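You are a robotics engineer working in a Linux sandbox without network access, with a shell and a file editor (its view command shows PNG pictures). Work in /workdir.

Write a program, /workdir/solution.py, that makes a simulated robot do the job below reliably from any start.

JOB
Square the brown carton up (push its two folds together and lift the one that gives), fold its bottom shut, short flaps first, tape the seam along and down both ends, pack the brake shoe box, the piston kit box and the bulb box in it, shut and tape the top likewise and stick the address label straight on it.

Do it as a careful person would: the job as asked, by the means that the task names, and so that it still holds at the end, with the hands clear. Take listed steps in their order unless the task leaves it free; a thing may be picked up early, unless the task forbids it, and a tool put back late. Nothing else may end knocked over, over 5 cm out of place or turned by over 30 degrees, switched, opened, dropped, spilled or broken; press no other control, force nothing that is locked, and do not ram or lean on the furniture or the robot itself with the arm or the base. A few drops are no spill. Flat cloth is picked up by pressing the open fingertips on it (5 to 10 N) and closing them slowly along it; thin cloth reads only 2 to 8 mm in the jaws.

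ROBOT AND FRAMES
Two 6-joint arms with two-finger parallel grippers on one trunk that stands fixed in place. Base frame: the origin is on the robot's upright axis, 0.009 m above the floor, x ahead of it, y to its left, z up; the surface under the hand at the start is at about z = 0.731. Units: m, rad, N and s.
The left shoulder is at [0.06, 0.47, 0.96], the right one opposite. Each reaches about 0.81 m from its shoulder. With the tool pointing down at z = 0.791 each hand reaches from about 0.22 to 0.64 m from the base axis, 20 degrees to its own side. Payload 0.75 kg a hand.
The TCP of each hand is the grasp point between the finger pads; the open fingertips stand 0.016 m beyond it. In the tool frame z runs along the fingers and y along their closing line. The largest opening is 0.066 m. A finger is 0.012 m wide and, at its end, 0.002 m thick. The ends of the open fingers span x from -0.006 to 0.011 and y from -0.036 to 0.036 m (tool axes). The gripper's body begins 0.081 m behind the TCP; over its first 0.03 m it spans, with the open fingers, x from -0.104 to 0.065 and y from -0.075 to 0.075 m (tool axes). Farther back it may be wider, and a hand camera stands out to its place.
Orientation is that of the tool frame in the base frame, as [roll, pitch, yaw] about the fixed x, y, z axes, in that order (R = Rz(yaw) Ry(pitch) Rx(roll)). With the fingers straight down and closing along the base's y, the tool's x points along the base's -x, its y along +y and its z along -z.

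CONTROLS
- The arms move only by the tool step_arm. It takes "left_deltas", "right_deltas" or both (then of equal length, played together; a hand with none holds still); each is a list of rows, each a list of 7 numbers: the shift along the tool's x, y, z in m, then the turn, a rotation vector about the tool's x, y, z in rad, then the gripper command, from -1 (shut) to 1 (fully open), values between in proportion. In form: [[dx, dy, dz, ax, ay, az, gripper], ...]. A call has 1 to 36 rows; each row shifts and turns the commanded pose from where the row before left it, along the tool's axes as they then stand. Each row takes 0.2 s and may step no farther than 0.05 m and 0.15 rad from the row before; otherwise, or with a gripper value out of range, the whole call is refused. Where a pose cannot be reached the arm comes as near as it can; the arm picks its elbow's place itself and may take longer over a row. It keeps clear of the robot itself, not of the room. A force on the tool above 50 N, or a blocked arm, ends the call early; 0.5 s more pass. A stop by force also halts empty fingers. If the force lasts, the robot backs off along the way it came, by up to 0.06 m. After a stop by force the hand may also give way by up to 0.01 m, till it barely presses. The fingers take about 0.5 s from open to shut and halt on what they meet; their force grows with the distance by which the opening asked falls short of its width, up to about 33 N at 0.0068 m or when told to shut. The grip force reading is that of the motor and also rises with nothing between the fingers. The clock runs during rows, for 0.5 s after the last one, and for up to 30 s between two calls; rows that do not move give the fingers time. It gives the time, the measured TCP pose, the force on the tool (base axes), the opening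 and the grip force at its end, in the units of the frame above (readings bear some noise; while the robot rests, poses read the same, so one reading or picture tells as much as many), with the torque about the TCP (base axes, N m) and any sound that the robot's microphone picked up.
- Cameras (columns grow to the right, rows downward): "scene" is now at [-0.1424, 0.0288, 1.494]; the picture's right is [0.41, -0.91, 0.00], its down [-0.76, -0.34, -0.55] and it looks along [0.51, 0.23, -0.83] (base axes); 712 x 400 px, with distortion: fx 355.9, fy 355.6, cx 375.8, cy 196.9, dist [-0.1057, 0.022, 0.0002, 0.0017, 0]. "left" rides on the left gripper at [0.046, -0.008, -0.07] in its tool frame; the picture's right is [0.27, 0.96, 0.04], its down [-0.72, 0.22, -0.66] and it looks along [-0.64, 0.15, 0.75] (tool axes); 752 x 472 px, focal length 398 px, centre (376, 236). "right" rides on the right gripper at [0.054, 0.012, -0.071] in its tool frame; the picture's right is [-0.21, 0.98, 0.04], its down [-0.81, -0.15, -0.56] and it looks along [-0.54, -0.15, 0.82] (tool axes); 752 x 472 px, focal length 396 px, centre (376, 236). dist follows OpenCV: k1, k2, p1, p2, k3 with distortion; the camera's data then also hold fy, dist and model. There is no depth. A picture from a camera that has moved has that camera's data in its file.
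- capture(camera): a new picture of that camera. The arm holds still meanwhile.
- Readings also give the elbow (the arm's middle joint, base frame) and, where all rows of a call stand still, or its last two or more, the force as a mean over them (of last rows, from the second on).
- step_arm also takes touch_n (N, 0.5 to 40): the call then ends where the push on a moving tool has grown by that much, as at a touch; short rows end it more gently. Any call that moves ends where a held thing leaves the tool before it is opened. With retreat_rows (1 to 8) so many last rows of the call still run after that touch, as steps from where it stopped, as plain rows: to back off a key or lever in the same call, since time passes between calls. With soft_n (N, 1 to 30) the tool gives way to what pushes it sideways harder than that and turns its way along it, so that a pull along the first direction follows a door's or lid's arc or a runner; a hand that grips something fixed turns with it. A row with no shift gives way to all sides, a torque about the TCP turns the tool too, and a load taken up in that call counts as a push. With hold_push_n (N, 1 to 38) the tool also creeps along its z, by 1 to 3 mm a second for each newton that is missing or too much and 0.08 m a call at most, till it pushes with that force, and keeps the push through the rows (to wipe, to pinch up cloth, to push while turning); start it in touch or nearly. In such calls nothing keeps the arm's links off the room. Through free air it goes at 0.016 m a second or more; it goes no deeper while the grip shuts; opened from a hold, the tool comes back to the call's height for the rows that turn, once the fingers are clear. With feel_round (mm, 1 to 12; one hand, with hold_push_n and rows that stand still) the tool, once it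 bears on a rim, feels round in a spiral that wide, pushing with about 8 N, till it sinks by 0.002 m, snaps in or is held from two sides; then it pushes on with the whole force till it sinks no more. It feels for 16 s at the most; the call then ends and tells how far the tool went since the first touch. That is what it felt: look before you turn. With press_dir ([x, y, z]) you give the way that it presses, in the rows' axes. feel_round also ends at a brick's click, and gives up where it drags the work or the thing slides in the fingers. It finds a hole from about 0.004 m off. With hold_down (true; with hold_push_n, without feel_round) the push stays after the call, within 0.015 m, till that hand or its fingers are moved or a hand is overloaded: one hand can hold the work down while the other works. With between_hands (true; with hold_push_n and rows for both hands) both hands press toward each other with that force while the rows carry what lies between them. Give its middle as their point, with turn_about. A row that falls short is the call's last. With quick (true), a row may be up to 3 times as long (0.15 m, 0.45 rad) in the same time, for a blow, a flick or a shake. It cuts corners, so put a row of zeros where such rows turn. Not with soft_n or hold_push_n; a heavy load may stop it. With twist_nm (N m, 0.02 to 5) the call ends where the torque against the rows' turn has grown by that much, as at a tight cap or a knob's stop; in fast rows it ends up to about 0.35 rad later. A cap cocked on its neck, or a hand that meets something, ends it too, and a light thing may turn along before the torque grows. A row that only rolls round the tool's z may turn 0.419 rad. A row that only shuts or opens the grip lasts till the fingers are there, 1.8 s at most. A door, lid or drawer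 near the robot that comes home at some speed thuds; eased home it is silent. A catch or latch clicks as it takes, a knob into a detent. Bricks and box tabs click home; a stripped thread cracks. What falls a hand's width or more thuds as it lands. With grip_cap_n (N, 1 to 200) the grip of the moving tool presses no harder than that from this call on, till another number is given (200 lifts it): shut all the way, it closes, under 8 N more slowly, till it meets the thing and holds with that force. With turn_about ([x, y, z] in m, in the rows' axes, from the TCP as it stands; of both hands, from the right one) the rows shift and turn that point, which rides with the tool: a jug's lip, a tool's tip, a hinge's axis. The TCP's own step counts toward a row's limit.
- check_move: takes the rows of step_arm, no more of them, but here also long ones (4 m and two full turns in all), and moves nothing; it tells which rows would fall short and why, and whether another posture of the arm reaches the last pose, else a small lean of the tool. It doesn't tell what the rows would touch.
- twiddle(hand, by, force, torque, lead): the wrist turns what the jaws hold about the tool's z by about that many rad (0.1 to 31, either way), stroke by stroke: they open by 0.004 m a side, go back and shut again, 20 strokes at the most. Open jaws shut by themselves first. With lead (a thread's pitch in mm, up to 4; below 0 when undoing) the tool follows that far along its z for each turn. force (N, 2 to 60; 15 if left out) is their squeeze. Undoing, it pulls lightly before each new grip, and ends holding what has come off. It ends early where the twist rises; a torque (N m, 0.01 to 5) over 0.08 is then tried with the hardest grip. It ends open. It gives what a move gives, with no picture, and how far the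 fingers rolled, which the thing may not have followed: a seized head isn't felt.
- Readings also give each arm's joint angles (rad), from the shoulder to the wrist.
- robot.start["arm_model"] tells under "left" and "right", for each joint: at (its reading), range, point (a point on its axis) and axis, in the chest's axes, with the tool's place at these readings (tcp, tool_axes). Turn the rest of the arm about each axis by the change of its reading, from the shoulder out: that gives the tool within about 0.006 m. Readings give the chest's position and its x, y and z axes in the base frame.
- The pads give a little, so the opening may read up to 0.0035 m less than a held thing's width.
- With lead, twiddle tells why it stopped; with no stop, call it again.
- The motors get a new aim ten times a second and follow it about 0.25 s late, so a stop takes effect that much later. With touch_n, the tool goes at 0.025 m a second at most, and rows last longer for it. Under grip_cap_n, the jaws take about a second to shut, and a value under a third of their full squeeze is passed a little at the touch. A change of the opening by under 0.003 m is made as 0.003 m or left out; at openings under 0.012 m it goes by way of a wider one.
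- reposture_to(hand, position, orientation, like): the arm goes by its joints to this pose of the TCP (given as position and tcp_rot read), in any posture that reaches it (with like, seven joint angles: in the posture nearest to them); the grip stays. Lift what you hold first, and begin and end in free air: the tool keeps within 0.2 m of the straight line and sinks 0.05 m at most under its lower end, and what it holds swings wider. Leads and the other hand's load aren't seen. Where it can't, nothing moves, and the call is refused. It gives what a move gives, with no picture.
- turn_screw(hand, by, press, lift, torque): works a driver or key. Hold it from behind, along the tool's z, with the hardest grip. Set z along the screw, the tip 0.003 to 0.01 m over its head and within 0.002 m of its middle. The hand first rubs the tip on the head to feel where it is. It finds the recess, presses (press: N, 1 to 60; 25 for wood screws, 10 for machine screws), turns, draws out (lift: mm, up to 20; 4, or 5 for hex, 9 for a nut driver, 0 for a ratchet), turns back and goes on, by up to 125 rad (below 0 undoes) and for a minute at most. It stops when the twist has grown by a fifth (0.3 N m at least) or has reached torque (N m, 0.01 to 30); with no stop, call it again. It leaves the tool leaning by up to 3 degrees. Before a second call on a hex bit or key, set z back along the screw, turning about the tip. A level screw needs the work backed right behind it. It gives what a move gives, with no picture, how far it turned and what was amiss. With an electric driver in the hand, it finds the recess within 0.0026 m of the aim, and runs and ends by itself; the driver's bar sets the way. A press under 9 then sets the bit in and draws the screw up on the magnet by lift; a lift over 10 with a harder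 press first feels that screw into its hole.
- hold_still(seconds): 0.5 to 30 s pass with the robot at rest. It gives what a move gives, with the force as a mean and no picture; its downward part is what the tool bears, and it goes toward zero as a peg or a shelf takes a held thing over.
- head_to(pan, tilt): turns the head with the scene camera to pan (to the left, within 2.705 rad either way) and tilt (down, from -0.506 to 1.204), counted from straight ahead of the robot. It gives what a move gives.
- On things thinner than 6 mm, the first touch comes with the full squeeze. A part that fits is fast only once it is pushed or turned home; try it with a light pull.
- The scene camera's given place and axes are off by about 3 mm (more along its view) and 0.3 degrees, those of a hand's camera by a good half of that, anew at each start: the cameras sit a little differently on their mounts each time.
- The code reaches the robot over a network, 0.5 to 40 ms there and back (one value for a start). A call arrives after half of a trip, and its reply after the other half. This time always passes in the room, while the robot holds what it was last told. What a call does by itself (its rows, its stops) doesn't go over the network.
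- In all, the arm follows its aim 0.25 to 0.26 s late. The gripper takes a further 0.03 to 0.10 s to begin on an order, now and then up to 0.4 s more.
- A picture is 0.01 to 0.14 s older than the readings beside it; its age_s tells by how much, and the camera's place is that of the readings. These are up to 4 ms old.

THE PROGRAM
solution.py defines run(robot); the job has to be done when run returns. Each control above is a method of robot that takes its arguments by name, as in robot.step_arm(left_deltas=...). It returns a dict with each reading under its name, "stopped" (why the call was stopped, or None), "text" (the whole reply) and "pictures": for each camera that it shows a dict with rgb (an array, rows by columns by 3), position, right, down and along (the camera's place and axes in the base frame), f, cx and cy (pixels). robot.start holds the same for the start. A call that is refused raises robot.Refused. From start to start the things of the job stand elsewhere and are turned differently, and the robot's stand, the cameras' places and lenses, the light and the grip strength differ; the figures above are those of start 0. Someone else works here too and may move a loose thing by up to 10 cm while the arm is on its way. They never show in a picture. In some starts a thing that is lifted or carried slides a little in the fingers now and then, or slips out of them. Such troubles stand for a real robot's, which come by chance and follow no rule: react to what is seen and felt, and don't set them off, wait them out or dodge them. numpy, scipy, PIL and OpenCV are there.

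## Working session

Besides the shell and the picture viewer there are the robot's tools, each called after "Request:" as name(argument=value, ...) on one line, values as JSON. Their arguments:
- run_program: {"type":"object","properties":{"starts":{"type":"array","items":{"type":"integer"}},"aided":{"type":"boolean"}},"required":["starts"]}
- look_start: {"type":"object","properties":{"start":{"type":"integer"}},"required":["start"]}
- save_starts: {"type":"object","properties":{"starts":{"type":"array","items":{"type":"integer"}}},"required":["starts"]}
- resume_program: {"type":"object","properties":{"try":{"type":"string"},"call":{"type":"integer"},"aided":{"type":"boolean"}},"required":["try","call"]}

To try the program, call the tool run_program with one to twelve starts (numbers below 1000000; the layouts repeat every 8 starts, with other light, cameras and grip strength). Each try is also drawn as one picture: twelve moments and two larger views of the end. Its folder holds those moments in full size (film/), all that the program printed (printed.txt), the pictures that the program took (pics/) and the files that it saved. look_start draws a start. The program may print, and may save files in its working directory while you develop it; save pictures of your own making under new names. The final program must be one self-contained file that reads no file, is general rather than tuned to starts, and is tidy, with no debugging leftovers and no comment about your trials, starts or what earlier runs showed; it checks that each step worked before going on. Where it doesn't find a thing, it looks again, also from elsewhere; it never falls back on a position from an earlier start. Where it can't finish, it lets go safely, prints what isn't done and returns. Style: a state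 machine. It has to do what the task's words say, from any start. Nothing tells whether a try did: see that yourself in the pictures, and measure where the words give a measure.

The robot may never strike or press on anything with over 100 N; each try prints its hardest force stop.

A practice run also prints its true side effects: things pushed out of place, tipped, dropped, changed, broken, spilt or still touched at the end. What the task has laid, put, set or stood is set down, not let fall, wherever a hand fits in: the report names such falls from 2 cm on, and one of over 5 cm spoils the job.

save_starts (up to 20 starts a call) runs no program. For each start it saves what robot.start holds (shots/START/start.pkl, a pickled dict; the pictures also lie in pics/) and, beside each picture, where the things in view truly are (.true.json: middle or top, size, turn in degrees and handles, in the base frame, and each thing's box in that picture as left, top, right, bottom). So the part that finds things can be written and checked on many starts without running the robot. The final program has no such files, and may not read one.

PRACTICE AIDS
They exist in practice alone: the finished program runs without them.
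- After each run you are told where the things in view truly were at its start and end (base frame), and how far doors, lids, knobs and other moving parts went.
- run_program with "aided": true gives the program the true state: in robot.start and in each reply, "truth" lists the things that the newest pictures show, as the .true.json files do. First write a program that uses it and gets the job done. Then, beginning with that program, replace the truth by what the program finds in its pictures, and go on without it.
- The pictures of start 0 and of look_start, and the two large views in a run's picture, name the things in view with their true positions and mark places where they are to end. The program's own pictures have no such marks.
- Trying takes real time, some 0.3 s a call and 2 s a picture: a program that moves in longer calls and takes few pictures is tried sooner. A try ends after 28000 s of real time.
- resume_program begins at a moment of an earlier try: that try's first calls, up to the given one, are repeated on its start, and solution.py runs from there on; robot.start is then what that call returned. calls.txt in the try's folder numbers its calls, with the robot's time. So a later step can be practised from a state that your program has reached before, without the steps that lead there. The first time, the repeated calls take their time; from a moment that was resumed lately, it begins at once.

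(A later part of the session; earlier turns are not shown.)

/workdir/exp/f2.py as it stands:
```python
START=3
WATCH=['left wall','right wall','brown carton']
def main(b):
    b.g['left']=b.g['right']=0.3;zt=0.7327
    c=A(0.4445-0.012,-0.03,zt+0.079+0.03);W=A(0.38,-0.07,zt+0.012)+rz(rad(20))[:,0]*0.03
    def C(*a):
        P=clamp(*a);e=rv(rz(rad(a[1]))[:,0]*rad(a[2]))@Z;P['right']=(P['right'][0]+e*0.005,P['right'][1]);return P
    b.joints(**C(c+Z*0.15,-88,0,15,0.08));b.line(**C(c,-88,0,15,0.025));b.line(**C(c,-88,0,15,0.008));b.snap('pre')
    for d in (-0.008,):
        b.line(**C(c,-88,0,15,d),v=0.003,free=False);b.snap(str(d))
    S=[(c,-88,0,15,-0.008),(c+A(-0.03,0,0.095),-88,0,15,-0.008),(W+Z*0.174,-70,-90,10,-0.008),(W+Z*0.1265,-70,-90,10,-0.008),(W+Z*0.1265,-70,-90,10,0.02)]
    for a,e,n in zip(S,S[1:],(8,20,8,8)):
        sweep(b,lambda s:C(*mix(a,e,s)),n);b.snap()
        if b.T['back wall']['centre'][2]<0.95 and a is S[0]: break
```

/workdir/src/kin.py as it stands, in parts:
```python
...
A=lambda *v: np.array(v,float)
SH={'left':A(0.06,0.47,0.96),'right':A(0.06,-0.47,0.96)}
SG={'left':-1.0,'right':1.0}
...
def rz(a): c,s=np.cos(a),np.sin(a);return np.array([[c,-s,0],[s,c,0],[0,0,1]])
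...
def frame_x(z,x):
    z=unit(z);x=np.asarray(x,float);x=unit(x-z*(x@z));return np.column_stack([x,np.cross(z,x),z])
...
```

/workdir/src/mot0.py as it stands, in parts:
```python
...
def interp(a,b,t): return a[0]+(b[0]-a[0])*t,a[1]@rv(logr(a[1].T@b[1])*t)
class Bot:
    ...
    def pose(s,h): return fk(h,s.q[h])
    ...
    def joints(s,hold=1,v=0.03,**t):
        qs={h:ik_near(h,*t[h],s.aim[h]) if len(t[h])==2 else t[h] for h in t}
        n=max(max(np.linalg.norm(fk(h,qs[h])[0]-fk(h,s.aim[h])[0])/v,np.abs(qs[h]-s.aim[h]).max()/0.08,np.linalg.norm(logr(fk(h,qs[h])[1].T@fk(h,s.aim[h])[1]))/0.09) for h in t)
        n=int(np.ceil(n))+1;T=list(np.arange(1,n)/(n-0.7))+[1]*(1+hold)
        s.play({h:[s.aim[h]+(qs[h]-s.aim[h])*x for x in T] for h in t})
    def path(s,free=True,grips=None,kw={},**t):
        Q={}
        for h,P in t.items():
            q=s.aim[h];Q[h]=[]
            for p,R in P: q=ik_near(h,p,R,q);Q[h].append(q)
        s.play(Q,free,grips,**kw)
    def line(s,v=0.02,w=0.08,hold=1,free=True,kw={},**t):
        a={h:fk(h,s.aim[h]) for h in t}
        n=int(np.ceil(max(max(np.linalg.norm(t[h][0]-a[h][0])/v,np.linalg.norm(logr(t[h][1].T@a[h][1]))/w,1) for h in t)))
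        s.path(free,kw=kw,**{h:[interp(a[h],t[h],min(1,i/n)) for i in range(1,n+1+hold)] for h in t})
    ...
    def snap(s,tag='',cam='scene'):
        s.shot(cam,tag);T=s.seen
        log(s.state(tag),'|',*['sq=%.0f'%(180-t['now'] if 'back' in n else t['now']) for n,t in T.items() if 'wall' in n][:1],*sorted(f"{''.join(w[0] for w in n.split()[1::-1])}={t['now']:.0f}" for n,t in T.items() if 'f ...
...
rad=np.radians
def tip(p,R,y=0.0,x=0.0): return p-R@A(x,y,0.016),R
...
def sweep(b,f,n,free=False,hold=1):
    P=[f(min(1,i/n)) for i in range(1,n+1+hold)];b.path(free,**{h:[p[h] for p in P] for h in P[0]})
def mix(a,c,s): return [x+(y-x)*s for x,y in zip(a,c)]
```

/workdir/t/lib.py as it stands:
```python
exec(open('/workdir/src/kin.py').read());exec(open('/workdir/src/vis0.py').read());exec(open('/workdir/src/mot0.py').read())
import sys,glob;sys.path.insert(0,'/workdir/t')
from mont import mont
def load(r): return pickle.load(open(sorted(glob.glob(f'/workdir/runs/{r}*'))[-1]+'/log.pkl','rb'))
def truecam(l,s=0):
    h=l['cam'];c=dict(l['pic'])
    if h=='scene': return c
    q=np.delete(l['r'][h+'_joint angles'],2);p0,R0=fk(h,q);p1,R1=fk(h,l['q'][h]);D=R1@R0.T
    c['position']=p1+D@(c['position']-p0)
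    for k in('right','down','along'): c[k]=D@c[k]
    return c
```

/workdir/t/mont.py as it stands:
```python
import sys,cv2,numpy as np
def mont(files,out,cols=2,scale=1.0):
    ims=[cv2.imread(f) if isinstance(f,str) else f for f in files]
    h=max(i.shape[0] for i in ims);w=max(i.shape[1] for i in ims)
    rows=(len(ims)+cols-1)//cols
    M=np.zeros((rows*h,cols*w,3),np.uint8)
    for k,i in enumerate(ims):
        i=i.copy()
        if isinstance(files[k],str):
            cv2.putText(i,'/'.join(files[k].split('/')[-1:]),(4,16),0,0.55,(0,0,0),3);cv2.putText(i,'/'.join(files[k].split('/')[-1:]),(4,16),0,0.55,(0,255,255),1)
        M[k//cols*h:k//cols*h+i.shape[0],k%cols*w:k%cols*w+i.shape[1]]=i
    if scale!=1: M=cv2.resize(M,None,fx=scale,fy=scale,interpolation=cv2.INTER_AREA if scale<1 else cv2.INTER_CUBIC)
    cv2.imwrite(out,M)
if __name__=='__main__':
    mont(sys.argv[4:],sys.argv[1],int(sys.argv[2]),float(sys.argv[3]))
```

```bash
cd /workdir && python3 t/v.py -l -c 190,20,360,240 -n 3 -i=-4,-3,-1
```

```text
4 pre l(428,109,844) e(1,0,1) F(-8,4,4) w43 r(438,-169,848) e(1,-1,0) F(-8,-2,4) w43 | sq=83 lef[0.44,0.084,0.811]/ rig[0.449,-0.139,0.811]/ bro[0.444,-0.018,0.735]-88.0/0
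6 -0.008 l(430,99,843) e(2,7,0) F(-10,17,8) w43 r(442,-159,849) e(5,-7,1) F(-11,-17,6) w43 | sq=84 lef[0.443,0.085,0.811]/ rig[0.452,-0.138,0.811]/ bro[0.447,-0.018,0.735]-88.0/0
8  l(403,100,932) e(5,7,-6) F(9,7,-6) w43 r(412,-160,938) e(5,-8,-5) F(8,-8,-6) w43 | sq=84 lef[0.416,0.084,0.898]/ rig[0.423,-0.139,0.9]/ bro[0.417,-0.02,0.822]-88.0/2
10  l(369,59,915) e(3,4,-4) F(0,8,2) w43 r(464,-184,920) e(9,-11,1) F(-8,-12,4) w43 | sq=89 lef[0.341,0.031,0.9]/ rig[0.414,-0.18,0.898]/ bro[0.305,-0.099,0.902]-71.0/92
12  l(368,58,875) e(2,2,4) F(-11,18,10) w43 r(465,-184,880) e(11,-11,9) F(-6,-12,12) w44 | sq=92 tb=5 lef[0.342,0.029,0.859]/ rig[0.417,-0.182,0.859]/ bro[0.308,-0.105,0.859]-70.0/90
14  l(356,81,870) e(0,-1,-1) F(5,-5,-7) w43 r(465,-197,871) e(1,2,0) F(-10,0,4) w43 | sq=90 tb=2 lef[0.337,0.031,0.859]/ rig[0.412,-0.179,0.859]/ bro[0.302,-0.1,0.859]-70.0/90
```

View /workdir/t/a.png

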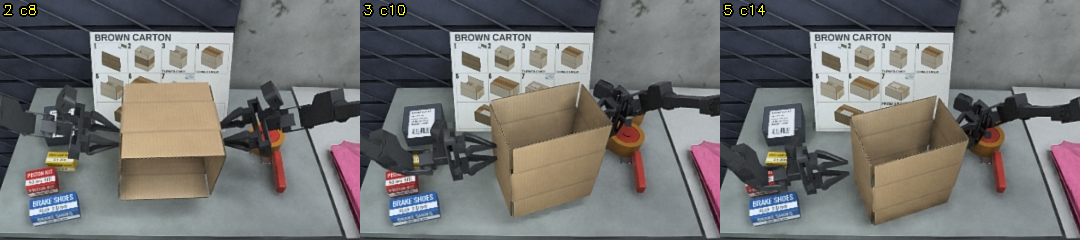

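```bash
cd /workdir
cat > exp/f4.py <<'E'
START=3
WATCH=['brown carton']
def main(b):
    b.g['left']=b.g['right']=0.0;zt=0.7327
    c=A(0.3745,-0.074,0.859);u=rz(rad(-70))[:,0]
    def F(al,r,t,out=0.0):
        P={};al=rad(al);t=rad(t)
        for h in SH:
            n=-SG[h]*u;e=Z*np.cos(al)+n*np.sin(al);m=Z*np.sin(al)-n*np.cos(al)
            P[h]=tip(c+Z*0.0465-n*0.112+e*r+m*(0.002+out),frame_x(n*np.sin(t)-Z*np.cos(t),-n),x=np.interp(al+t,rad([80,100]),[-0.002,0.01]))
        return P
    b.line(**F(0,0.055,55,0.04));b.line(**F(0,0.055,55,0.01));b.snap('pre')
    S=[(0,0.055,55),(45,0.05,45),(90,0.04,35),(130,0.035,30)]
    for a,e in zip(S,S[1:]): sweep(b,lambda s:F(*mix(a,e,s)),9);b.snap(str(e[0]))
    b.line(**F(90,0.02,30,0.03),v=0.01);b.line(**F(90,-0.02,30,0.12));b.snap('rel')
E
./mk exp/f4.py; python3 t/dry.py 030 5
```

```text
dry done 12
```

Request:
resume_program(try="030_start3", call=44, aided=true)

```text
start 3: the program ran to its end; ended at 88 s after 12 calls; force stops 0; side effects: none; picture: runs/031_start3/film.png
truly, at the start (base frame, m): brown carton middle [0.428, 0.043, 0.735], turned -87.0 degrees; brake shoe box middle [0.302, 0.265, 0.755], turned -77.0 degrees; brown carton inside top [0.383, 0.041, 0.811], turned -87.0 degrees; piston kit box middle [0.388, 0.317, 0.757], turned -77.0 degrees; bulb box middle [0.465, 0.276, 0.753], turned -92.0 degrees; address label middle [0.573, 0.283, 0.808], turned -82.0 degrees; label feeder middle [0.598, 0.287, 0.77], turned -82.0 degrees; brown carton left bottom flap middle [0.341, 0.074, 0.741], turned to 0.0 degrees (shut 90.0, open 0.0); brown carton front bottom flap middle [0.339, 0.038, 0.735], turned to 0.0 degrees (shut 90.0, open 0.0); brown carton back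 bottom flap middle [0.348, -0.111, 0.744], turned to 0.0 degrees (shut 90.0, open 0.0); brown carton left wall middle [0.426, 0.078, 0.741], turned to 2.0 degrees (shut 90.0, open 0.0); brown carton back wall middle [0.436, -0.106, 0.744], turned to 178.0 degrees (shut 90.0, open 0.0); brown carton left top flap middle [0.511, 0.083, 0.741], turned to 0.0 degrees (shut 90.0, open 0.0); brown carton front top flap middle [0.517, 0.048, 0.735], turned to 0.0 degrees (shut 90.0, open 0.0); brown carton back top flap middle [0.525, -0.101, 0.744], turned to 0.0 degrees (shut 90.0, open 0.0)
truly, at the end (base frame, m): brown carton middle [0.3, -0.101, 0.859], turned -69.0 degrees; brake shoe box middle [0.302, 0.265, 0.755], turned -77.0 degrees; brown carton inside top [0.372, -0.074, 0.904], turned -69.0 degrees; piston kit box middle [0.388, 0.317, 0.757], turned -77.0 degrees; bulb box middle [0.465, 0.276, 0.753], turned -92.0 degrees; address label middle [0.573, 0.283, 0.808], turned -82.0 degrees; brown carton right bottom flap middle [0.402, -0.152, 0.93], turned to 52.1 degrees (shut 90.0, open 0.0); brown carton left bottom flap middle [0.344, 0.0, 0.929], turned to 53.2 degrees (shut 90.0, open 0.0); brown carton front bottom flap middle [0.301, -0.101, 0.948], turned to 0.3 degrees (shut 90.0, open 0.0); brown carton back bottom flap middle [0.445, -0.05, 0.948], turned to 0.1 degrees (shut 90.0, open 0.0); brown carton right wall middle [0.412, -0.18, 0.859], turned to 88.7 degrees (shut 90.0, open 0.0); brown carton left wall middle [0.334, 0.029, 0.859], turned to 88.7 degrees (shut 90.0, open 0.0); brown carton back wall middle [0.445, -0.05, 0.859], turned to 91.3 degrees (shut 90.0, open 0.0); brown carton right top flap middle [0.412, -0.18, 0.774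], turned to 0.0 degrees (shut 90.0, open 0.0); brown carton left top flap middle [0.334, 0.029, 0.774], turned to 0.0 degrees (shut 90.0, open 0.0); brown carton front top flap middle [0.302, -0.101, 0.771], turned to 2.0 degrees (shut 90.0, open 0.0)
truly, parts that move: brown carton left bottom flap turns from 90 (shut) to 0 (open) degrees: 0 at the start, 0 to 101.3 on the way, 53.2 at the end; brown carton front bottom flap turns from 90 (shut) to 0 (open) degrees: 0 at the start, 0 to 0.3 on the way, 0.3 at the end; brown carton back bottom flap turns from 90 (shut) to 0 (open) degrees: 0 at the start, 0 to 0.1 on the way, 0.1 at the end; brown carton left wall turns from 90 (shut) to 0 (open) degrees: 2 at the start, 2 to 92.1 on the way, 88.7 at the end; brown carton back wall turns from 90 (shut) to 0 (open) degrees: 178 at the start, 87.9 to 178 on the way, 91.3 at the end; brown carton left top flap turns from 90 (shut) to 0 (open) degrees: 0 at the start, 0 to 0 on the way, 0 at the end; brown carton front top flap turns from 90 (shut) to 0 (open) degrees: 0 at the start, 0 to 2 on the way, 2 at the end; brown carton back top flap turns from 90 (shut) to 0 (open) degrees: 0 at the start, 0 to 5.1 on the way, 0.3 at the end
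```

```bash
cd /workdir && python3 t/v.py -l -c 230,60,360,240 -n 3 -i=1,3,4
```

```text
3 pre l(327,56,966) e(0,0,-2) F(-6,8,1) w33 r(423,-204,968) e(1,0,0) F(11,2,-2) w33 | sq=90 bro[0.302,-0.1,0.859]-70.0/90
5 45 l(345,11,954) e(0,4,-2) F(-8,13,-1) w33 r(410,-163,958) e(6,-8,2) F(1,-6,-4) w33 | sq=89 bl=45 br=38 bro[0.301,-0.1,0.859]-70.0/90
7 90 l(351,-7,933) e(1,-2,7) F(-4,8,3) w33 r(403,-143,936) e(4,-1,9) F(-8,-7,3) w33 | sq=89 bl=80 br=77 tb=2 bro[0.302,-0.101,0.859]-70.0/90
9 130 l(348,-5,920) e(2,-9,17) F(9,-12,14) w33 r(401,-144,919) e(-2,9,16) F(4,5,20) w33 | sq=89 bl=101 br=100 tf=2 bro[0.3,-0.101,0.859]-69.0/90
12 rel l(327,50,1048) e(-2,0,2) F(-1,0,-6) w33 r(420,-197,1045) e(1,0,-1) F(0,1,-5) w33 | sq=89 bl=53 br=52 tf=2 bro[0.3,-0.101,0.859]-69.0/90
```

View /workdir/t/a.png

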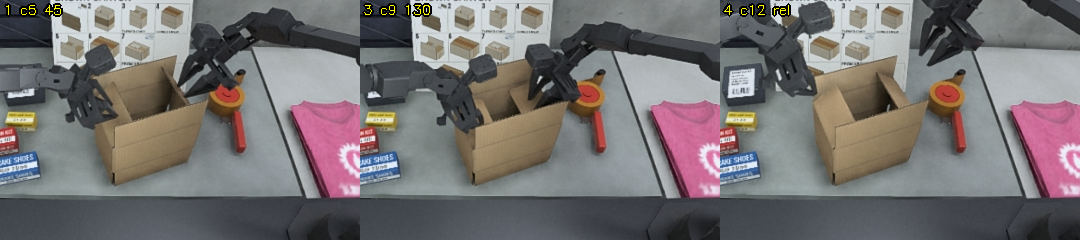

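```bash
cd /workdir && cat > exp/f5.py <<'E'
START=3
WATCH=['brown carton']
def main(b):
    b.g['left']=b.g['right']=-1;zt=0.7327
    c=A(0.3725,-0.0755,0.859);u=rz(rad(-69.5))[:,0];w=np.cross(Z,u)
    def F(al,r,t,out=0.0,up=0):
        P={};al=rad(al);t=rad(t)
        for h in SH:
            n=SG[h]*w;e=Z*np.cos(al)+n*np.sin(al);m=Z*np.sin(al)-n*np.cos(al)
            P[h]=tip(c+Z*(0.0505+up)-n*0.077+e*r+m*(0.004+out)+SG[h]*u*0.025,frame_x(n*np.sin(t)-Z*np.cos(t)-SG[h]*u*1.1,SG[h]*u),x=0.01)
        return P
    b.line(**F(0,0.055,10,0.03,0.06));b.line(**F(0,0.055,10,0.025));b.snap('pre')
    S=[(0,0.055,10),(12,0.055,10),(25,0.055,10),(45,0.055,10),(70,0.05,10),(90,0.045,10)]
    for a,e in zip(S,S[1:]):
        sweep(b,lambda s:F(*mix(a,e,s)),6);b.snap(str(e[0]))
        if b.r['stopped']: return
    b.line(**F(45,0.045,10,0.02),v=0.005);b.line(**F(45,0.045,10,0.02,0.08));b.snap('rel')
E
./mk exp/f5.py; python3 t/dry.py 031 4
```

```text
dry done 16
```

Request:
resume_program(try="031_start3", call=56, aided=true)

```text
start 3: the program ran to its end; ended at 100 s after 11 calls; force stops 0; side effects: pa carton back bottom is still touched; pa carton front bottom is still touched; picture: runs/032_start3/film.png
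truly, at the start (base frame, m): brown carton middle [0.428, 0.043, 0.735], turned -87.0 degrees; brake shoe box middle [0.302, 0.265, 0.755], turned -77.0 degrees; brown carton inside top [0.383, 0.041, 0.811], turned -87.0 degrees; piston kit box middle [0.388, 0.317, 0.757], turned -77.0 degrees; bulb box middle [0.465, 0.276, 0.753], turned -92.0 degrees; address label middle [0.573, 0.283, 0.808], turned -82.0 degrees; label feeder middle [0.598, 0.287, 0.77], turned -82.0 degrees; brown carton left bottom flap middle [0.341, 0.074, 0.741], turned to 0.0 degrees (shut 90.0, open 0.0); brown carton front bottom flap middle [0.339, 0.038, 0.735], turned to 0.0 degrees (shut 90.0, open 0.0); brown carton back bottom flap middle [0.348, -0.111, 0.744], turned to 0.0 degrees (shut 90.0, open 0.0); brown carton left wall middle [0.426, 0.078, 0.741], turned to 2.0 degrees (shut 90.0, open 0.0); brown carton back wall middle [0.436, -0.106, 0.744], turned to 178.0 degrees (shut 90.0, open 0.0); brown carton left top flap middle [0.511, 0.083, 0.741], turned to 0.0 degrees (shut 90.0, open 0.0); brown carton front top flap middle [0.517, 0.048, 0.735], turned to 0.0 degrees (shut 90.0, open 0.0); brown carton back top flap middle [0.525, -0.101, 0.744], turned to 0.0 degrees (shut 90.0, open 0.0)
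truly, at the end (base frame, m): brown carton middle [0.33, -0.092, 0.86], turned -59.0 degrees; brake shoe box middle [0.302, 0.265, 0.755], turned -77.0 degrees; brown carton inside top [0.397, -0.053, 0.903], turned -59.0 degrees; piston kit box middle [0.388, 0.317, 0.757], turned -77.0 degrees; bulb box middle [0.465, 0.276, 0.753], turned -92.0 degrees; address label middle [0.573, 0.283, 0.808], turned -82.0 degrees; brown carton front bottom flap middle [0.335, -0.09, 0.948], turned to 4.3 degrees (shut 90.0, open 0.0); brown carton back bottom flap middle [0.462, -0.015, 0.945], turned to 4.1 degrees (shut 90.0, open 0.0); brown carton right bottom flap middle [0.439, -0.123, 0.928], turned to 52.2 degrees (shut 90.0, open 0.0); brown carton left bottom flap middle [0.357, 0.018, 0.927], turned to 53.4 degrees (shut 90.0, open 0.0); brown carton back wall middle [0.463, -0.014, 0.856], turned to 90.2 degrees (shut 90.0, open 0.0); brown carton right wall middle [0.454, -0.149, 0.858], turned to 89.8 degrees (shut 90.0, open 0.0); brown carton left wall middle [0.34, 0.043, 0.858], turned to 89.8 degrees (shut 90.0, open 0.0); brown carton back top flap middle [0.452, -0.021, 0.769], turned to 16.6 degrees (shut 90.0, open 0.0); brown carton front top flap middle [0.327, -0.094, 0.771], turned to -3.6 degrees (shut 90.0, open 0.0); brown carton left top flap middle [0.338, 0.042, 0.773], turned to -0.0 degrees (shut 90.0, open 0.0)
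truly, parts that move: brown carton left bottom flap turns from 90 (shut) to 0 (open) degrees: 0 at the start, 0 to 101.3 on the way, 53.4 at the end; brown carton front bottom flap turns from 90 (shut) to 0 (open) degrees: 0 at the start, 0 to 4.4 on the way, 4.3 at the end; brown carton back bottom flap turns from 90 (shut) to 0 (open) degrees: 0 at the start, 0 to 4.3 on the way, 4.1 at the end; brown carton left wall turns from 90 (shut) to 0 (open) degrees: 2 at the start, 2 to 90 on the way, 89.8 at the end; brown carton back wall turns from 90 (shut) to 0 (open) degrees: 178 at the start, 90 to 178 on the way, 90.2 at the end; brown carton left top flap turns from 90 (shut) to 0 (open) degrees: 0 at the start, 0 to 0 on the way, -0 at the end; brown carton front top flap turns from 90 (shut) to 0 (open) degrees: 0 at the start, -10 to 2 on the way, -3.6 at the end; brown carton back top flap turns from 90 (shut) to 0 (open) degrees: 0 at the start, 0 to 16.7 on the way, 16.6 at the end
```

```bash
cd /workdir && python3 t/v.py -l -c 230,60,360,240 -n 3 -i=2,-2,-1
```

```text
3 pre l(466,-10,985) e(2,-1,2) F(2,-1,4) w0 r(281,-142,983) e(0,0,0) F(0,0,4) w0 | sq=89 bl=53 br=52 tf=2 bro[0.3,-0.101,0.859]-69.0/90
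5 12 l(445,-10,978) e(15,12,-4) F(16,-4,0) w0 r(311,-130,984) e(-4,0,2) F(-15,-9,2) w0 | sq=90 bb=4 bf=4 bl=53 br=52 tb=1 bro[0.302,-0.103,0.859]-64.0/90
7 25 l(449,-4,979) e(30,22,0) F(22,2,3) w0 r(319,-126,984) e(-7,-1,6) F(-23,-19,7) w0 | sq=90 bb=4 bf=4 bl=53 br=52 tb=4 tf=-3 bro[0.308,-0.101,0.859]-62.0/90
9 45 l(457,7,979) e(54,39,10) F(29,9,6) w0 r(335,-119,983) e(-7,0,14) F(-26,-24,15) w0 | sq=90 bb=4 bf=4 bl=53 br=52 tb=12 tf=-10 bro[0.322,-0.097,0.858]-60.0/90
STOP stopped in row 7 (left hand): the arm was blocked (hand on something outside); the commanded pose is now the measured one
11 70 l(469,14,977) e(75,49,28) F(0,1,1) w0 r(344,-114,980) e(-7,2,32) F(-3,-2,2) w0 | sq=90 bb=4 bf=4 bl=53 br=52 tb=17 tf=-4 bro[0.33,-0.092,0.86]-59.0/91
```

View /workdir/t/a.png

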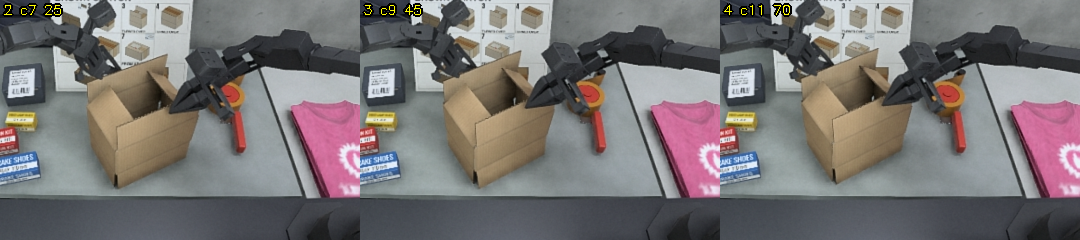

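```bash
cd /workdir
cat > exp/f6.py <<'E'
START=3
WATCH=['brown carton']
def shut(b,c,u):
    w=np.cross(Z,u)   # c: centre of the plane of the long hinges
    def Rh(h,pitch,roll):
        n=-SG[h]*u;t=rad(pitch);return frame_x(n*np.cos(t)-Z*np.sin(t),-Z)@rz(rad(roll))
    def short(h,al,out=0.0,r=0.052):
        n=-SG[h]*u;al=rad(al);return c-Z*0.004-n*0.112+(Z*np.cos(al)+n*np.sin(al))*r+(Z*np.sin(al)-n*np.cos(al))*(0.002+out)
    def S(al,out,dl=0):
        return dict(left=tip(short('left',al+dl,out)+w*0.04,Rh('left',40,0),x=np.interp(al,[40,60],[-0.002,0.008])),
                    right=tip(short('right',al,out)-w*0.044,Rh('right',30,48),y=-0.034,x=np.interp(al,[40,60],[0,0.009])))
    b.g['left']=-0.4;b.g['right']=1
    b.joints(**S(0,0.05));b.line(**S(0,0.01));b.snap('pre')
    sweep(b,lambda s:S(97*s,0,8*s),20);b.snap('short')
    def N(al,out=0.0,r=0.045):
        a=rad(al);p=c+u*0.06-w*0.077+(Z*np.cos(a)+w*np.sin(a))*r+(Z*np.sin(a)-w*np.cos(a))*(0.002+out)
        dz=p[2]-short('right',97)[2]-np.interp(al,[35,90],[0,0.02]);ro=np.degrees(np.arcsin(min(dz/0.068/np.cos(rad(30)),0.8)))
        p=p-u*np.sin(rad(ro))*0.068*np.sin(rad(30))
        return p,Rh('right',30,ro)
    R_=lambda al:dict(right=tip(*N(al,r=np.interp(al,[0,45],[0.036,0.045])),y=0.034,x=0.009))
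    for a,e in ((0,20),(20,45),(45,92)): sweep(b,lambda s:R_(a+(e-a)*s),8);b.snap('near%d'%e)
    G=np.linspace(1,-0.8,7)[1:];b.path(False,grips=dict(right=G),right=[tip(*N(94),y=0.017*(g+1),x=0.009) for g in G]);b.snap('shut')
    def F(al,out=0.0,up=0.0):
        a=rad(al);p=c-u*0.06+w*0.077+(Z*np.cos(a)-w*np.sin(a))*np.interp(al,[45,90],[0.052,0.044])+(Z*np.sin(a)+w*np.cos(a))*(0.002+out)+Z*up
        return dict(left=tip(p,Rh('left',45,0),y=0.034,x=0.008))
    p,R=b.pose('left');b.line(left=(p+Z*0.11,R));b.g['left']=1
    b.line(**F(0,0.02,0.05));b.line(**F(0,0.02));b.snap('far0')
    for a,e in ((0,45),(45,96)): sweep(b,lambda s:F(a+(e-a)*s),9);b.snap('far%d'%e)
    p,R=b.pose('right');b.line(right=(p+Z*0.08+u*0.08,R));b.snap('held')
def main(b): shut(b,A(0.3745,-0.074,0.9095),rz(rad(-70))[:,0])
E
./mk exp/f6.py; python3 t/dry.py 030 5; python3 -c "
exec(open('t/lib.py').read());u=rz(rad(-70))[:,0];t=rad(30)
print(frame_x(-u*np.cos(t)-Z*np.sin(t),-Z)@rz(rad(48)));print(frame_x(u*np.cos(t)-Z*np.sin(t),-Z))"
```

```text
dry done 23
[[-0.5839 -0.7559 -0.2962]
 [-0.5686  0.1203  0.8138]
 [-0.5795  0.6436 -0.5   ]]
[[-0.171   0.9397  0.2962]
 [ 0.4698  0.342  -0.8138]
 [-0.866   0.     -0.5   ]]
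```

```bash
cd /workdir && ls exp src t runs | head -120 && cat exp/f6.py
```

```text
exp:
e1.py
e2.py
e3.py
e4.py
e5.py
e5b.py
e5c.py
e6.py
e7.py
e8.py
e9.py
f1.py
f2.py
f3.py
f4.py
f5.py
f6.py
g1.py
g2.py

runs:
002_start0
003_start0
003_start3
004_start0
004_start3
005_start3
006_start3
007_start0
008_start3
009_start3
010_start3
011_start3
012_start3
013_start3
014_start3
015_start3
016_start3
017_start3
018_start3
019_start3
020_start3
021_start3
022_start3
023_start3
024_start3
025_start3
026_start3
027_start3
028_start3
029_start3
030_start3
031_start3
032_start3

src:
kin.py
mot0.py
vis0.py

t:
a.png
b.png
cal1.py
cal2.py
dry.py
lib.py
mont.py
v.py
z.py
START=3
WATCH=['brown carton']
def shut(b,c,u):
    w=np.cross(Z,u)   # c: centre of the plane of the long hinges
    def Rh(h,pitch,roll):
        n=-SG[h]*u;t=rad(pitch);return frame_x(n*np.cos(t)-Z*np.sin(t),-Z)@rz(rad(roll))
    def short(h,al,out=0.0,r=0.052):
        n=-SG[h]*u;al=rad(al);return c-Z*0.004-n*0.112+(Z*np.cos(al)+n*np.sin(al))*r+(Z*np.sin(al)-n*np.cos(al))*(0.002+out)
    def S(al,out,dl=0):
        return dict(left=tip(short('left',al+dl,out)+w*0.04,Rh('left',40,0),x=np.interp(al,[40,60],[-0.002,0.008])),
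                    right=tip(short('right',al,out)-w*0.044,Rh('right',30,48),y=-0.034,x=np.interp(al,[40,60],[0,0.009])))
    b.g['left']=-0.4;b.g['right']=1
    b.joints(**S(0,0.05));b.line(**S(0,0.01));b.snap('pre')
    sweep(b,lambda s:S(97*s,0,8*s),20);b.snap('short')
    def N(al,out=0.0,r=0.045):
        a=rad(al);p=c+u*0.06-w*0.077+(Z*np.cos(a)+w*np.sin(a))*r+(Z*np.sin(a)-w*np.cos(a))*(0.002+out)
        dz=p[2]-short('right',97)[2]-np.interp(al,[35,90],[0,0.02]);ro=np.degrees(np.arcsin(min(dz/0.068/np.cos(rad(30)),0.8)))
        p=p-u*np.sin(rad(ro))*0.068*np.sin(rad(30))
        return p,Rh('right',30,ro)
    R_=lambda al:dict(right=tip(*N(al,r=np.interp(al,[0,45],[0.036,0.045])),y=0.034,x=0.009))
    for a,e in ((0,20),(20,45),(45,92)): sweep(b,lambda s:R_(a+(e-a)*s),8);b.snap('near%d'%e)
    G=np.linspace(1,-0.8,7)[1:];b.path(False,grips=dict(right=G),right=[tip(*N(94),y=0.017*(g+1),x=0.009) for g in G]);b.snap('shut')
    def F(al,out=0.0,up=0.0):
        a=rad(al);p=c-u*0.06+w*0.077+(Z*np.cos(a)-w*np.sin(a))*np.interp(al,[45,90],[0.052,0.044])+(Z*np.sin(a)+w*np.cos(a))*(0.002+out)+Z*up
        return dict(left=tip(p,Rh('left',45,0),y=0.034,x=0.008))
    p,R=b.pose('left');b.line(left=(p+Z*0.11,R));b.g['left']=1
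    b.line(**F(0,0.02,0.05));b.line(**F(0,0.02));b.snap('far0')
    for a,e in ((0,45),(45,96)): sweep(b,lambda s:F(a+(e-a)*s),9);b.snap('far%d'%e)
    p,R=b.pose('right');b.line(right=(p+Z*0.08+u*0.08,R));b.snap('held')
def main(b): shut(b,A(0.3745,-0.074,0.9095),rz(rad(-70))[:,0])
```

```bash
cd /workdir && cat src/kin.py src/mot0.py
```

```text
import numpy as np, cv2, pickle, time
from scipy.spatial.transform import Rotation as Rot
np.set_printoptions(precision=4,suppress=True,linewidth=200)
A=lambda *v: np.array(v,float)
SH={'left':A(0.06,0.47,0.96),'right':A(0.06,-0.47,0.96)}
SG={'left':-1.0,'right':1.0}
L1,L2,L3,OFF=0.30586,0.3,0.19974,0.196
QLO=A(-3.054,-1.815,0.035,-3.054,-1.8326,-3.054);QHI=A(3.054,1.2217,3.1067,3.054,2.199,3.054)
def unit(v): 
    v=np.asarray(v,float);return v/np.linalg.norm(v)
def rx(a): c,s=np.cos(a),np.sin(a);return np.array([[1,0,0],[0,c,-s],[0,s,c]])
def ry(a): c,s=np.cos(a),np.sin(a);return np.array([[c,0,s],[0,1,0],[-s,0,c]])
def rz(a): c,s=np.cos(a),np.sin(a);return np.array([[c,-s,0],[s,c,0],[0,0,1]])
def rv(v): return Rot.from_rotvec(v).as_matrix()
def logr(R): return Rot.from_matrix(R).as_rotvec()
def fk(h,q,full=False):
    s=SG[h];B=rz(s*q[0])
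    e=SH[h]+B@A(np.sin(q[1]+OFF),0,np.cos(q[1]+OFF))*L1
    F=B@ry(q[1]+q[2]);w=e+F[:,2]*L2
    R=F@rz(s*q[3])@ry(q[4])@rz(s*q[5]);p=w+R[:,2]*L3
    return (p,R,e,w) if full else (p,R)
def ik(h,p,R,flip=False):
    s=SG[h];w=p-R[:,2]*L3-SH[h]
    hd=np.arctan2(w[1],w[0]);r=np.hypot(w[0],w[1]);d=np.linalg.norm(w)
    c=(d*d-L1*L1-L2*L2)/(2*L1*L2)
    if abs(c)>1: return None
    b=np.arccos(c);a=np.arctan2(r,w[2])-np.arctan2(L2*np.sin(b),L1+L2*np.cos(b))
    M=(rz(hd)@ry(a+b)).T@R
    t=np.arccos(np.clip(M[2,2],-1,1));u=np.arctan2(M[1,2],M[0,2]);v=np.arctan2(M[2,1],-M[2,0])
    if flip: t=-t;u-=np.copysign(np.pi,u);v-=np.copysign(np.pi,v)
    return A(s*hd,a-OFF,b+OFF,s*u,t,s*v)
def frame(z,y):
    z=unit(z);y=np.asarray(y,float);y=unit(y-z*(y@z));return np.column_stack([np.cross(y,z),y,z])
def frame_x(z,x):
    z=unit(z);x=np.asarray(x,float);x=unit(x-z*(x@z));return np.column_stack([x,np.cross(z,x),z])
DOWN=frame([0,0,-1],[0,1,0])
def jac(h,q):
    s=SG[h];p,R,e,w=fk(h,q,True);B=rz(s*q[0]);F=B@ry(q[1]+q[2]);G=F@rz(s*q[3])
    ax=[A(0,0,s),B[:,1],B[:,1],s*F[:,2],G[:,1],s*R[:,2]];pt=[SH[h],SH[h],e,w,w,w]
    return np.array([np.r_[np.cross(a,p-o),a] for a,o in zip(ax,pt)]).T
DEAD=A(0.0025,0.015,0.007,0.003,0.004,0.003)
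DEVOFF={0:[[0.32,0,-0.45,-0.54,1.11,-2.83],[-1.31,-0.1,-0.1,3.11,0.6,-1.52]],3:[[0.56,-0.14,0.57,-0.97,-1.76,-2.38],[0.9,-0.33,0.94,-0.86,-3.14,3.08]]}
Z=A(0,0,1)
def log(*a):
    with open('log.txt','a') as f: print(*a,file=f)
def ik_near(h,p,R,q0):
    best=None
    for f in (False,True):
        q=ik(h,p,R,f)
        if q is None: raise ValueError(f'out of reach {h} {p}')
        c=np.abs(q-q0).sum()+20*(np.maximum(QLO-q,0)+np.maximum(q-QHI,0)).sum()
        if best is None or c<best[0]: best=(c,q)
    return best[1]
def interp(a,b,t): return a[0]+(b[0]-a[0])*t,a[1]@rv(logr(a[1].T@b[1])*t)
class Bot:
    def __init__(s,robot,off):
        s.off={h:np.radians(o) for h,o in zip(SH,off)}
        s.robot=robot;s.take(robot.start);s.lead={h:np.zeros(6) for h in SH};s.g={h:1.0 if s.r[h+'_gripper_width']>0.06 else -1.0 for h in SH};s.log=[];s.ncall=0
        s.aim={h:s.q[h].copy() for h in SH};s.T={};s.goal={}
    def take(s,r):
        s.r=r;s.q={h:np.delete(r[h+'_joint angles'],2)+s.off[h] for h in SH}
    def pose(s,h): return fk(h,s.q[h])
    def play(s,paths,free=True,grips=None,**kw):
        rows={};fine={h:[] for h in paths};gr={h:[] for h in grips or {}};last=dict(s.aim)
        for i in range(len(next(iter(paths.values())))):
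            n=1
            for h,Q in paths.items():
                a,c=fk(h,last[h]),fk(h,Q[i]);n=max(n,int(np.ceil(max(np.linalg.norm(c[0]-a[0])/0.031,np.linalg.norm(logr(a[1].T@c[1]))/0.1))))
            for h,Q in paths.items():
                fine[h]+=[last[h]+(Q[i]-last[h])*k/n for k in range(1,n+1)];last[h]=Q[i]
                if h in gr: gr[h]+=[grips[h][i]]*n
        paths,grips=fine,gr
        for h,Q in paths.items():
            lead=s.lead[h];prev=s.aim[h];P=fk(h,prev+lead-s.off[h]);out=[]
            for i,q in enumerate(Q):
                d=q-prev;prev=q
                lead=np.clip(lead+d*DEAD/0.001,-DEAD,DEAD)
                N=fk(h,q+lead-s.off[h])
                if grips and h in grips: s.g[h]=grips[h][i]
                out.append([*map(float,P[1].T@(N[0]-P[0])),*map(float,logr(P[1].T@N[1])),float(s.g[h])]);P=N
            rows[h]=out;s.lead[h]=lead;s.aim[h]=q;s.goal[h]=fk(h,q)[0]
        n=len(out)
        for i in range(0,n,36):
            s.take(s.robot.step_arm(**{h+'_deltas':rows[h][i:i+36] for h in rows},**kw));s.ncall+=1
            if s.r['stopped']: log('STOP',s.r['stopped']);break
        ex=[l for l in s.r['text'].split('\n') if not any(k in l for k in('time_s','_position','tcp_rot','_force','mean force','torque:','gripper_w','joint angles','elbow:','chest','head pan','joints allow','stops so','stopped in'))]
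        if ex: log('   note',ex)
        for h in rows:
            if free or s.r['stopped']: s.aim[h]=s.q[h].copy()
            if s.r['stopped']: s.lead[h]=np.zeros(6)
    def joints(s,hold=1,v=0.03,**t):
        qs={h:ik_near(h,*t[h],s.aim[h]) if len(t[h])==2 else t[h] for h in t}
        n=max(max(np.linalg.norm(fk(h,qs[h])[0]-fk(h,s.aim[h])[0])/v,np.abs(qs[h]-s.aim[h]).max()/0.08,np.linalg.norm(logr(fk(h,qs[h])[1].T@fk(h,s.aim[h])[1]))/0.09) for h in t)
        n=int(np.ceil(n))+1;T=list(np.arange(1,n)/(n-0.7))+[1]*(1+hold)
        s.play({h:[s.aim[h]+(qs[h]-s.aim[h])*x for x in T] for h in t})
    def path(s,free=True,grips=None,kw={},**t):
        Q={}
        for h,P in t.items():
            q=s.aim[h];Q[h]=[]
            for p,R in P: q=ik_near(h,p,R,q);Q[h].append(q)
        s.play(Q,free,grips,**kw)
    def line(s,v=0.02,w=0.08,hold=1,free=True,kw={},**t):
        a={h:fk(h,s.aim[h]) for h in t}
        n=int(np.ceil(max(max(np.linalg.norm(t[h][0]-a[h][0])/v,np.linalg.norm(logr(t[h][1].T@a[h][1]))/w,1) for h in t)))
        s.path(free,kw=kw,**{h:[interp(a[h],t[h],min(1,i/n)) for i in range(1,n+1+hold)] for h in t})
    def fine(s,tol=0.0012,**t):
        for i in range(4):
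            t={h:P for h,P in t.items() if np.linalg.norm(s.pose(h)[0]-P[0])>tol}
            if not t: break
            s.line(**t)
    def grip(s,n=4,kw={},**g):
        s.g.update(g);s.play({h:[s.aim[h]]*n for h in g},False,**kw)
    def head(s,pan,tilt): s.take(s.robot.head_to(pan=pan,tilt=tilt));s.ncall+=1
    def state(s,tag=''):
        I=lambda v:','.join(str(int(round(x))) for x in v)
        return ' '.join([str(s.ncall),tag]+[f"{h[0]}({I(s.pose(h)[0]*1000)}) e({I((s.pose(h)[0]-s.goal[h])*1000)}) F({I(s.r[h+'_force'])}) w{s.r[h+'_gripper_width']*1000:.0f}" for h in SH if h in s.goal])
    def shot(s,cam,tag=''):
        c=s.robot.capture(camera=cam);p=c['pictures'][cam];s.ncall+=1
        s.log.append(dict(cam=cam,tag=tag,pic=p,q=dict(s.q),r={k:v for k,v in s.r.items() if k!='pictures'},truth=c.get('truth'),n=s.ncall))
        s.seen={t['name'].replace('brown carton ',''):t for t in c.get('truth') or []};s.T.update(s.seen)
        return p
    def snap(s,tag='',cam='scene'):
        s.shot(cam,tag);T=s.seen
        log(s.state(tag),'|',*['sq=%.0f'%(180-t['now'] if 'back' in n else t['now']) for n,t in T.items() if 'wall' in n][:1],*sorted(f"{''.join(w[0] for w in n.split()[1::-1])}={t['now']:.0f}" for n,t in T.items() if 'flap' in n and abs(t['now'])>1),*[f"{n[:3]}{T[n]['centre']}{T[n].get('yaw','')}/{T[n].get('tilt','')}".replace(' ','') for n in WATCH if n in T]);s.goal={}
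    def save(s): pickle.dump(s.log,open('log.pkl','wb'))
PARK={'left':(A(0.35,0.45,1.08),DOWN),'right':(A(0.3,-0.55,1.08),DOWN)}
def run(robot):
    import traceback
    b=Bot(robot,DEVOFF[START])
    try: main(b)
    except Exception: print(traceback.format_exc()[-600:])
    b.save()
rad=np.radians
def tip(p,R,y=0.0,x=0.0): return p-R@A(x,y,0.016),R
WATCH=['brown carton']
GRIP=A(-0.045,-0.017,-0.004);ROLLER=A(0.141,-0.05,0);G2T=np.diag([-1.0,1,-1])
def gun_pose(c,t,lean):
    l=rad(lean);x=-Z*np.cos(l)-t*np.sin(l);y=-t*np.cos(l)+Z*np.sin(l);R=np.column_stack([x,y,np.cross(x,y)])
    return c+R@(GRIP-ROLLER),R@G2T
def clamp(c,yaw,roll,t,d):
    u=rz(rad(yaw))[:,0];e=rv(u*rad(roll))@Z;t=rad(t);out={}
    for h in SH:
        n=-SG[h]*u;out[h]=tip(c-n*(0.114+d),frame_x(n*np.cos(t)-e*np.sin(t),-e*np.cos(t)-n*np.sin(t)),x=0.004-0.007*np.clip(t/0.1,-1,1))
    return out
def sweep(b,f,n,free=False,hold=1):
    P=[f(min(1,i/n)) for i in range(1,n+1+hold)];b.path(free,**{h:[p[h] for p in P] for h in P[0]})
def mix(a,c,s): return [x+(y-x)*s for x,y in zip(a,c)]
```

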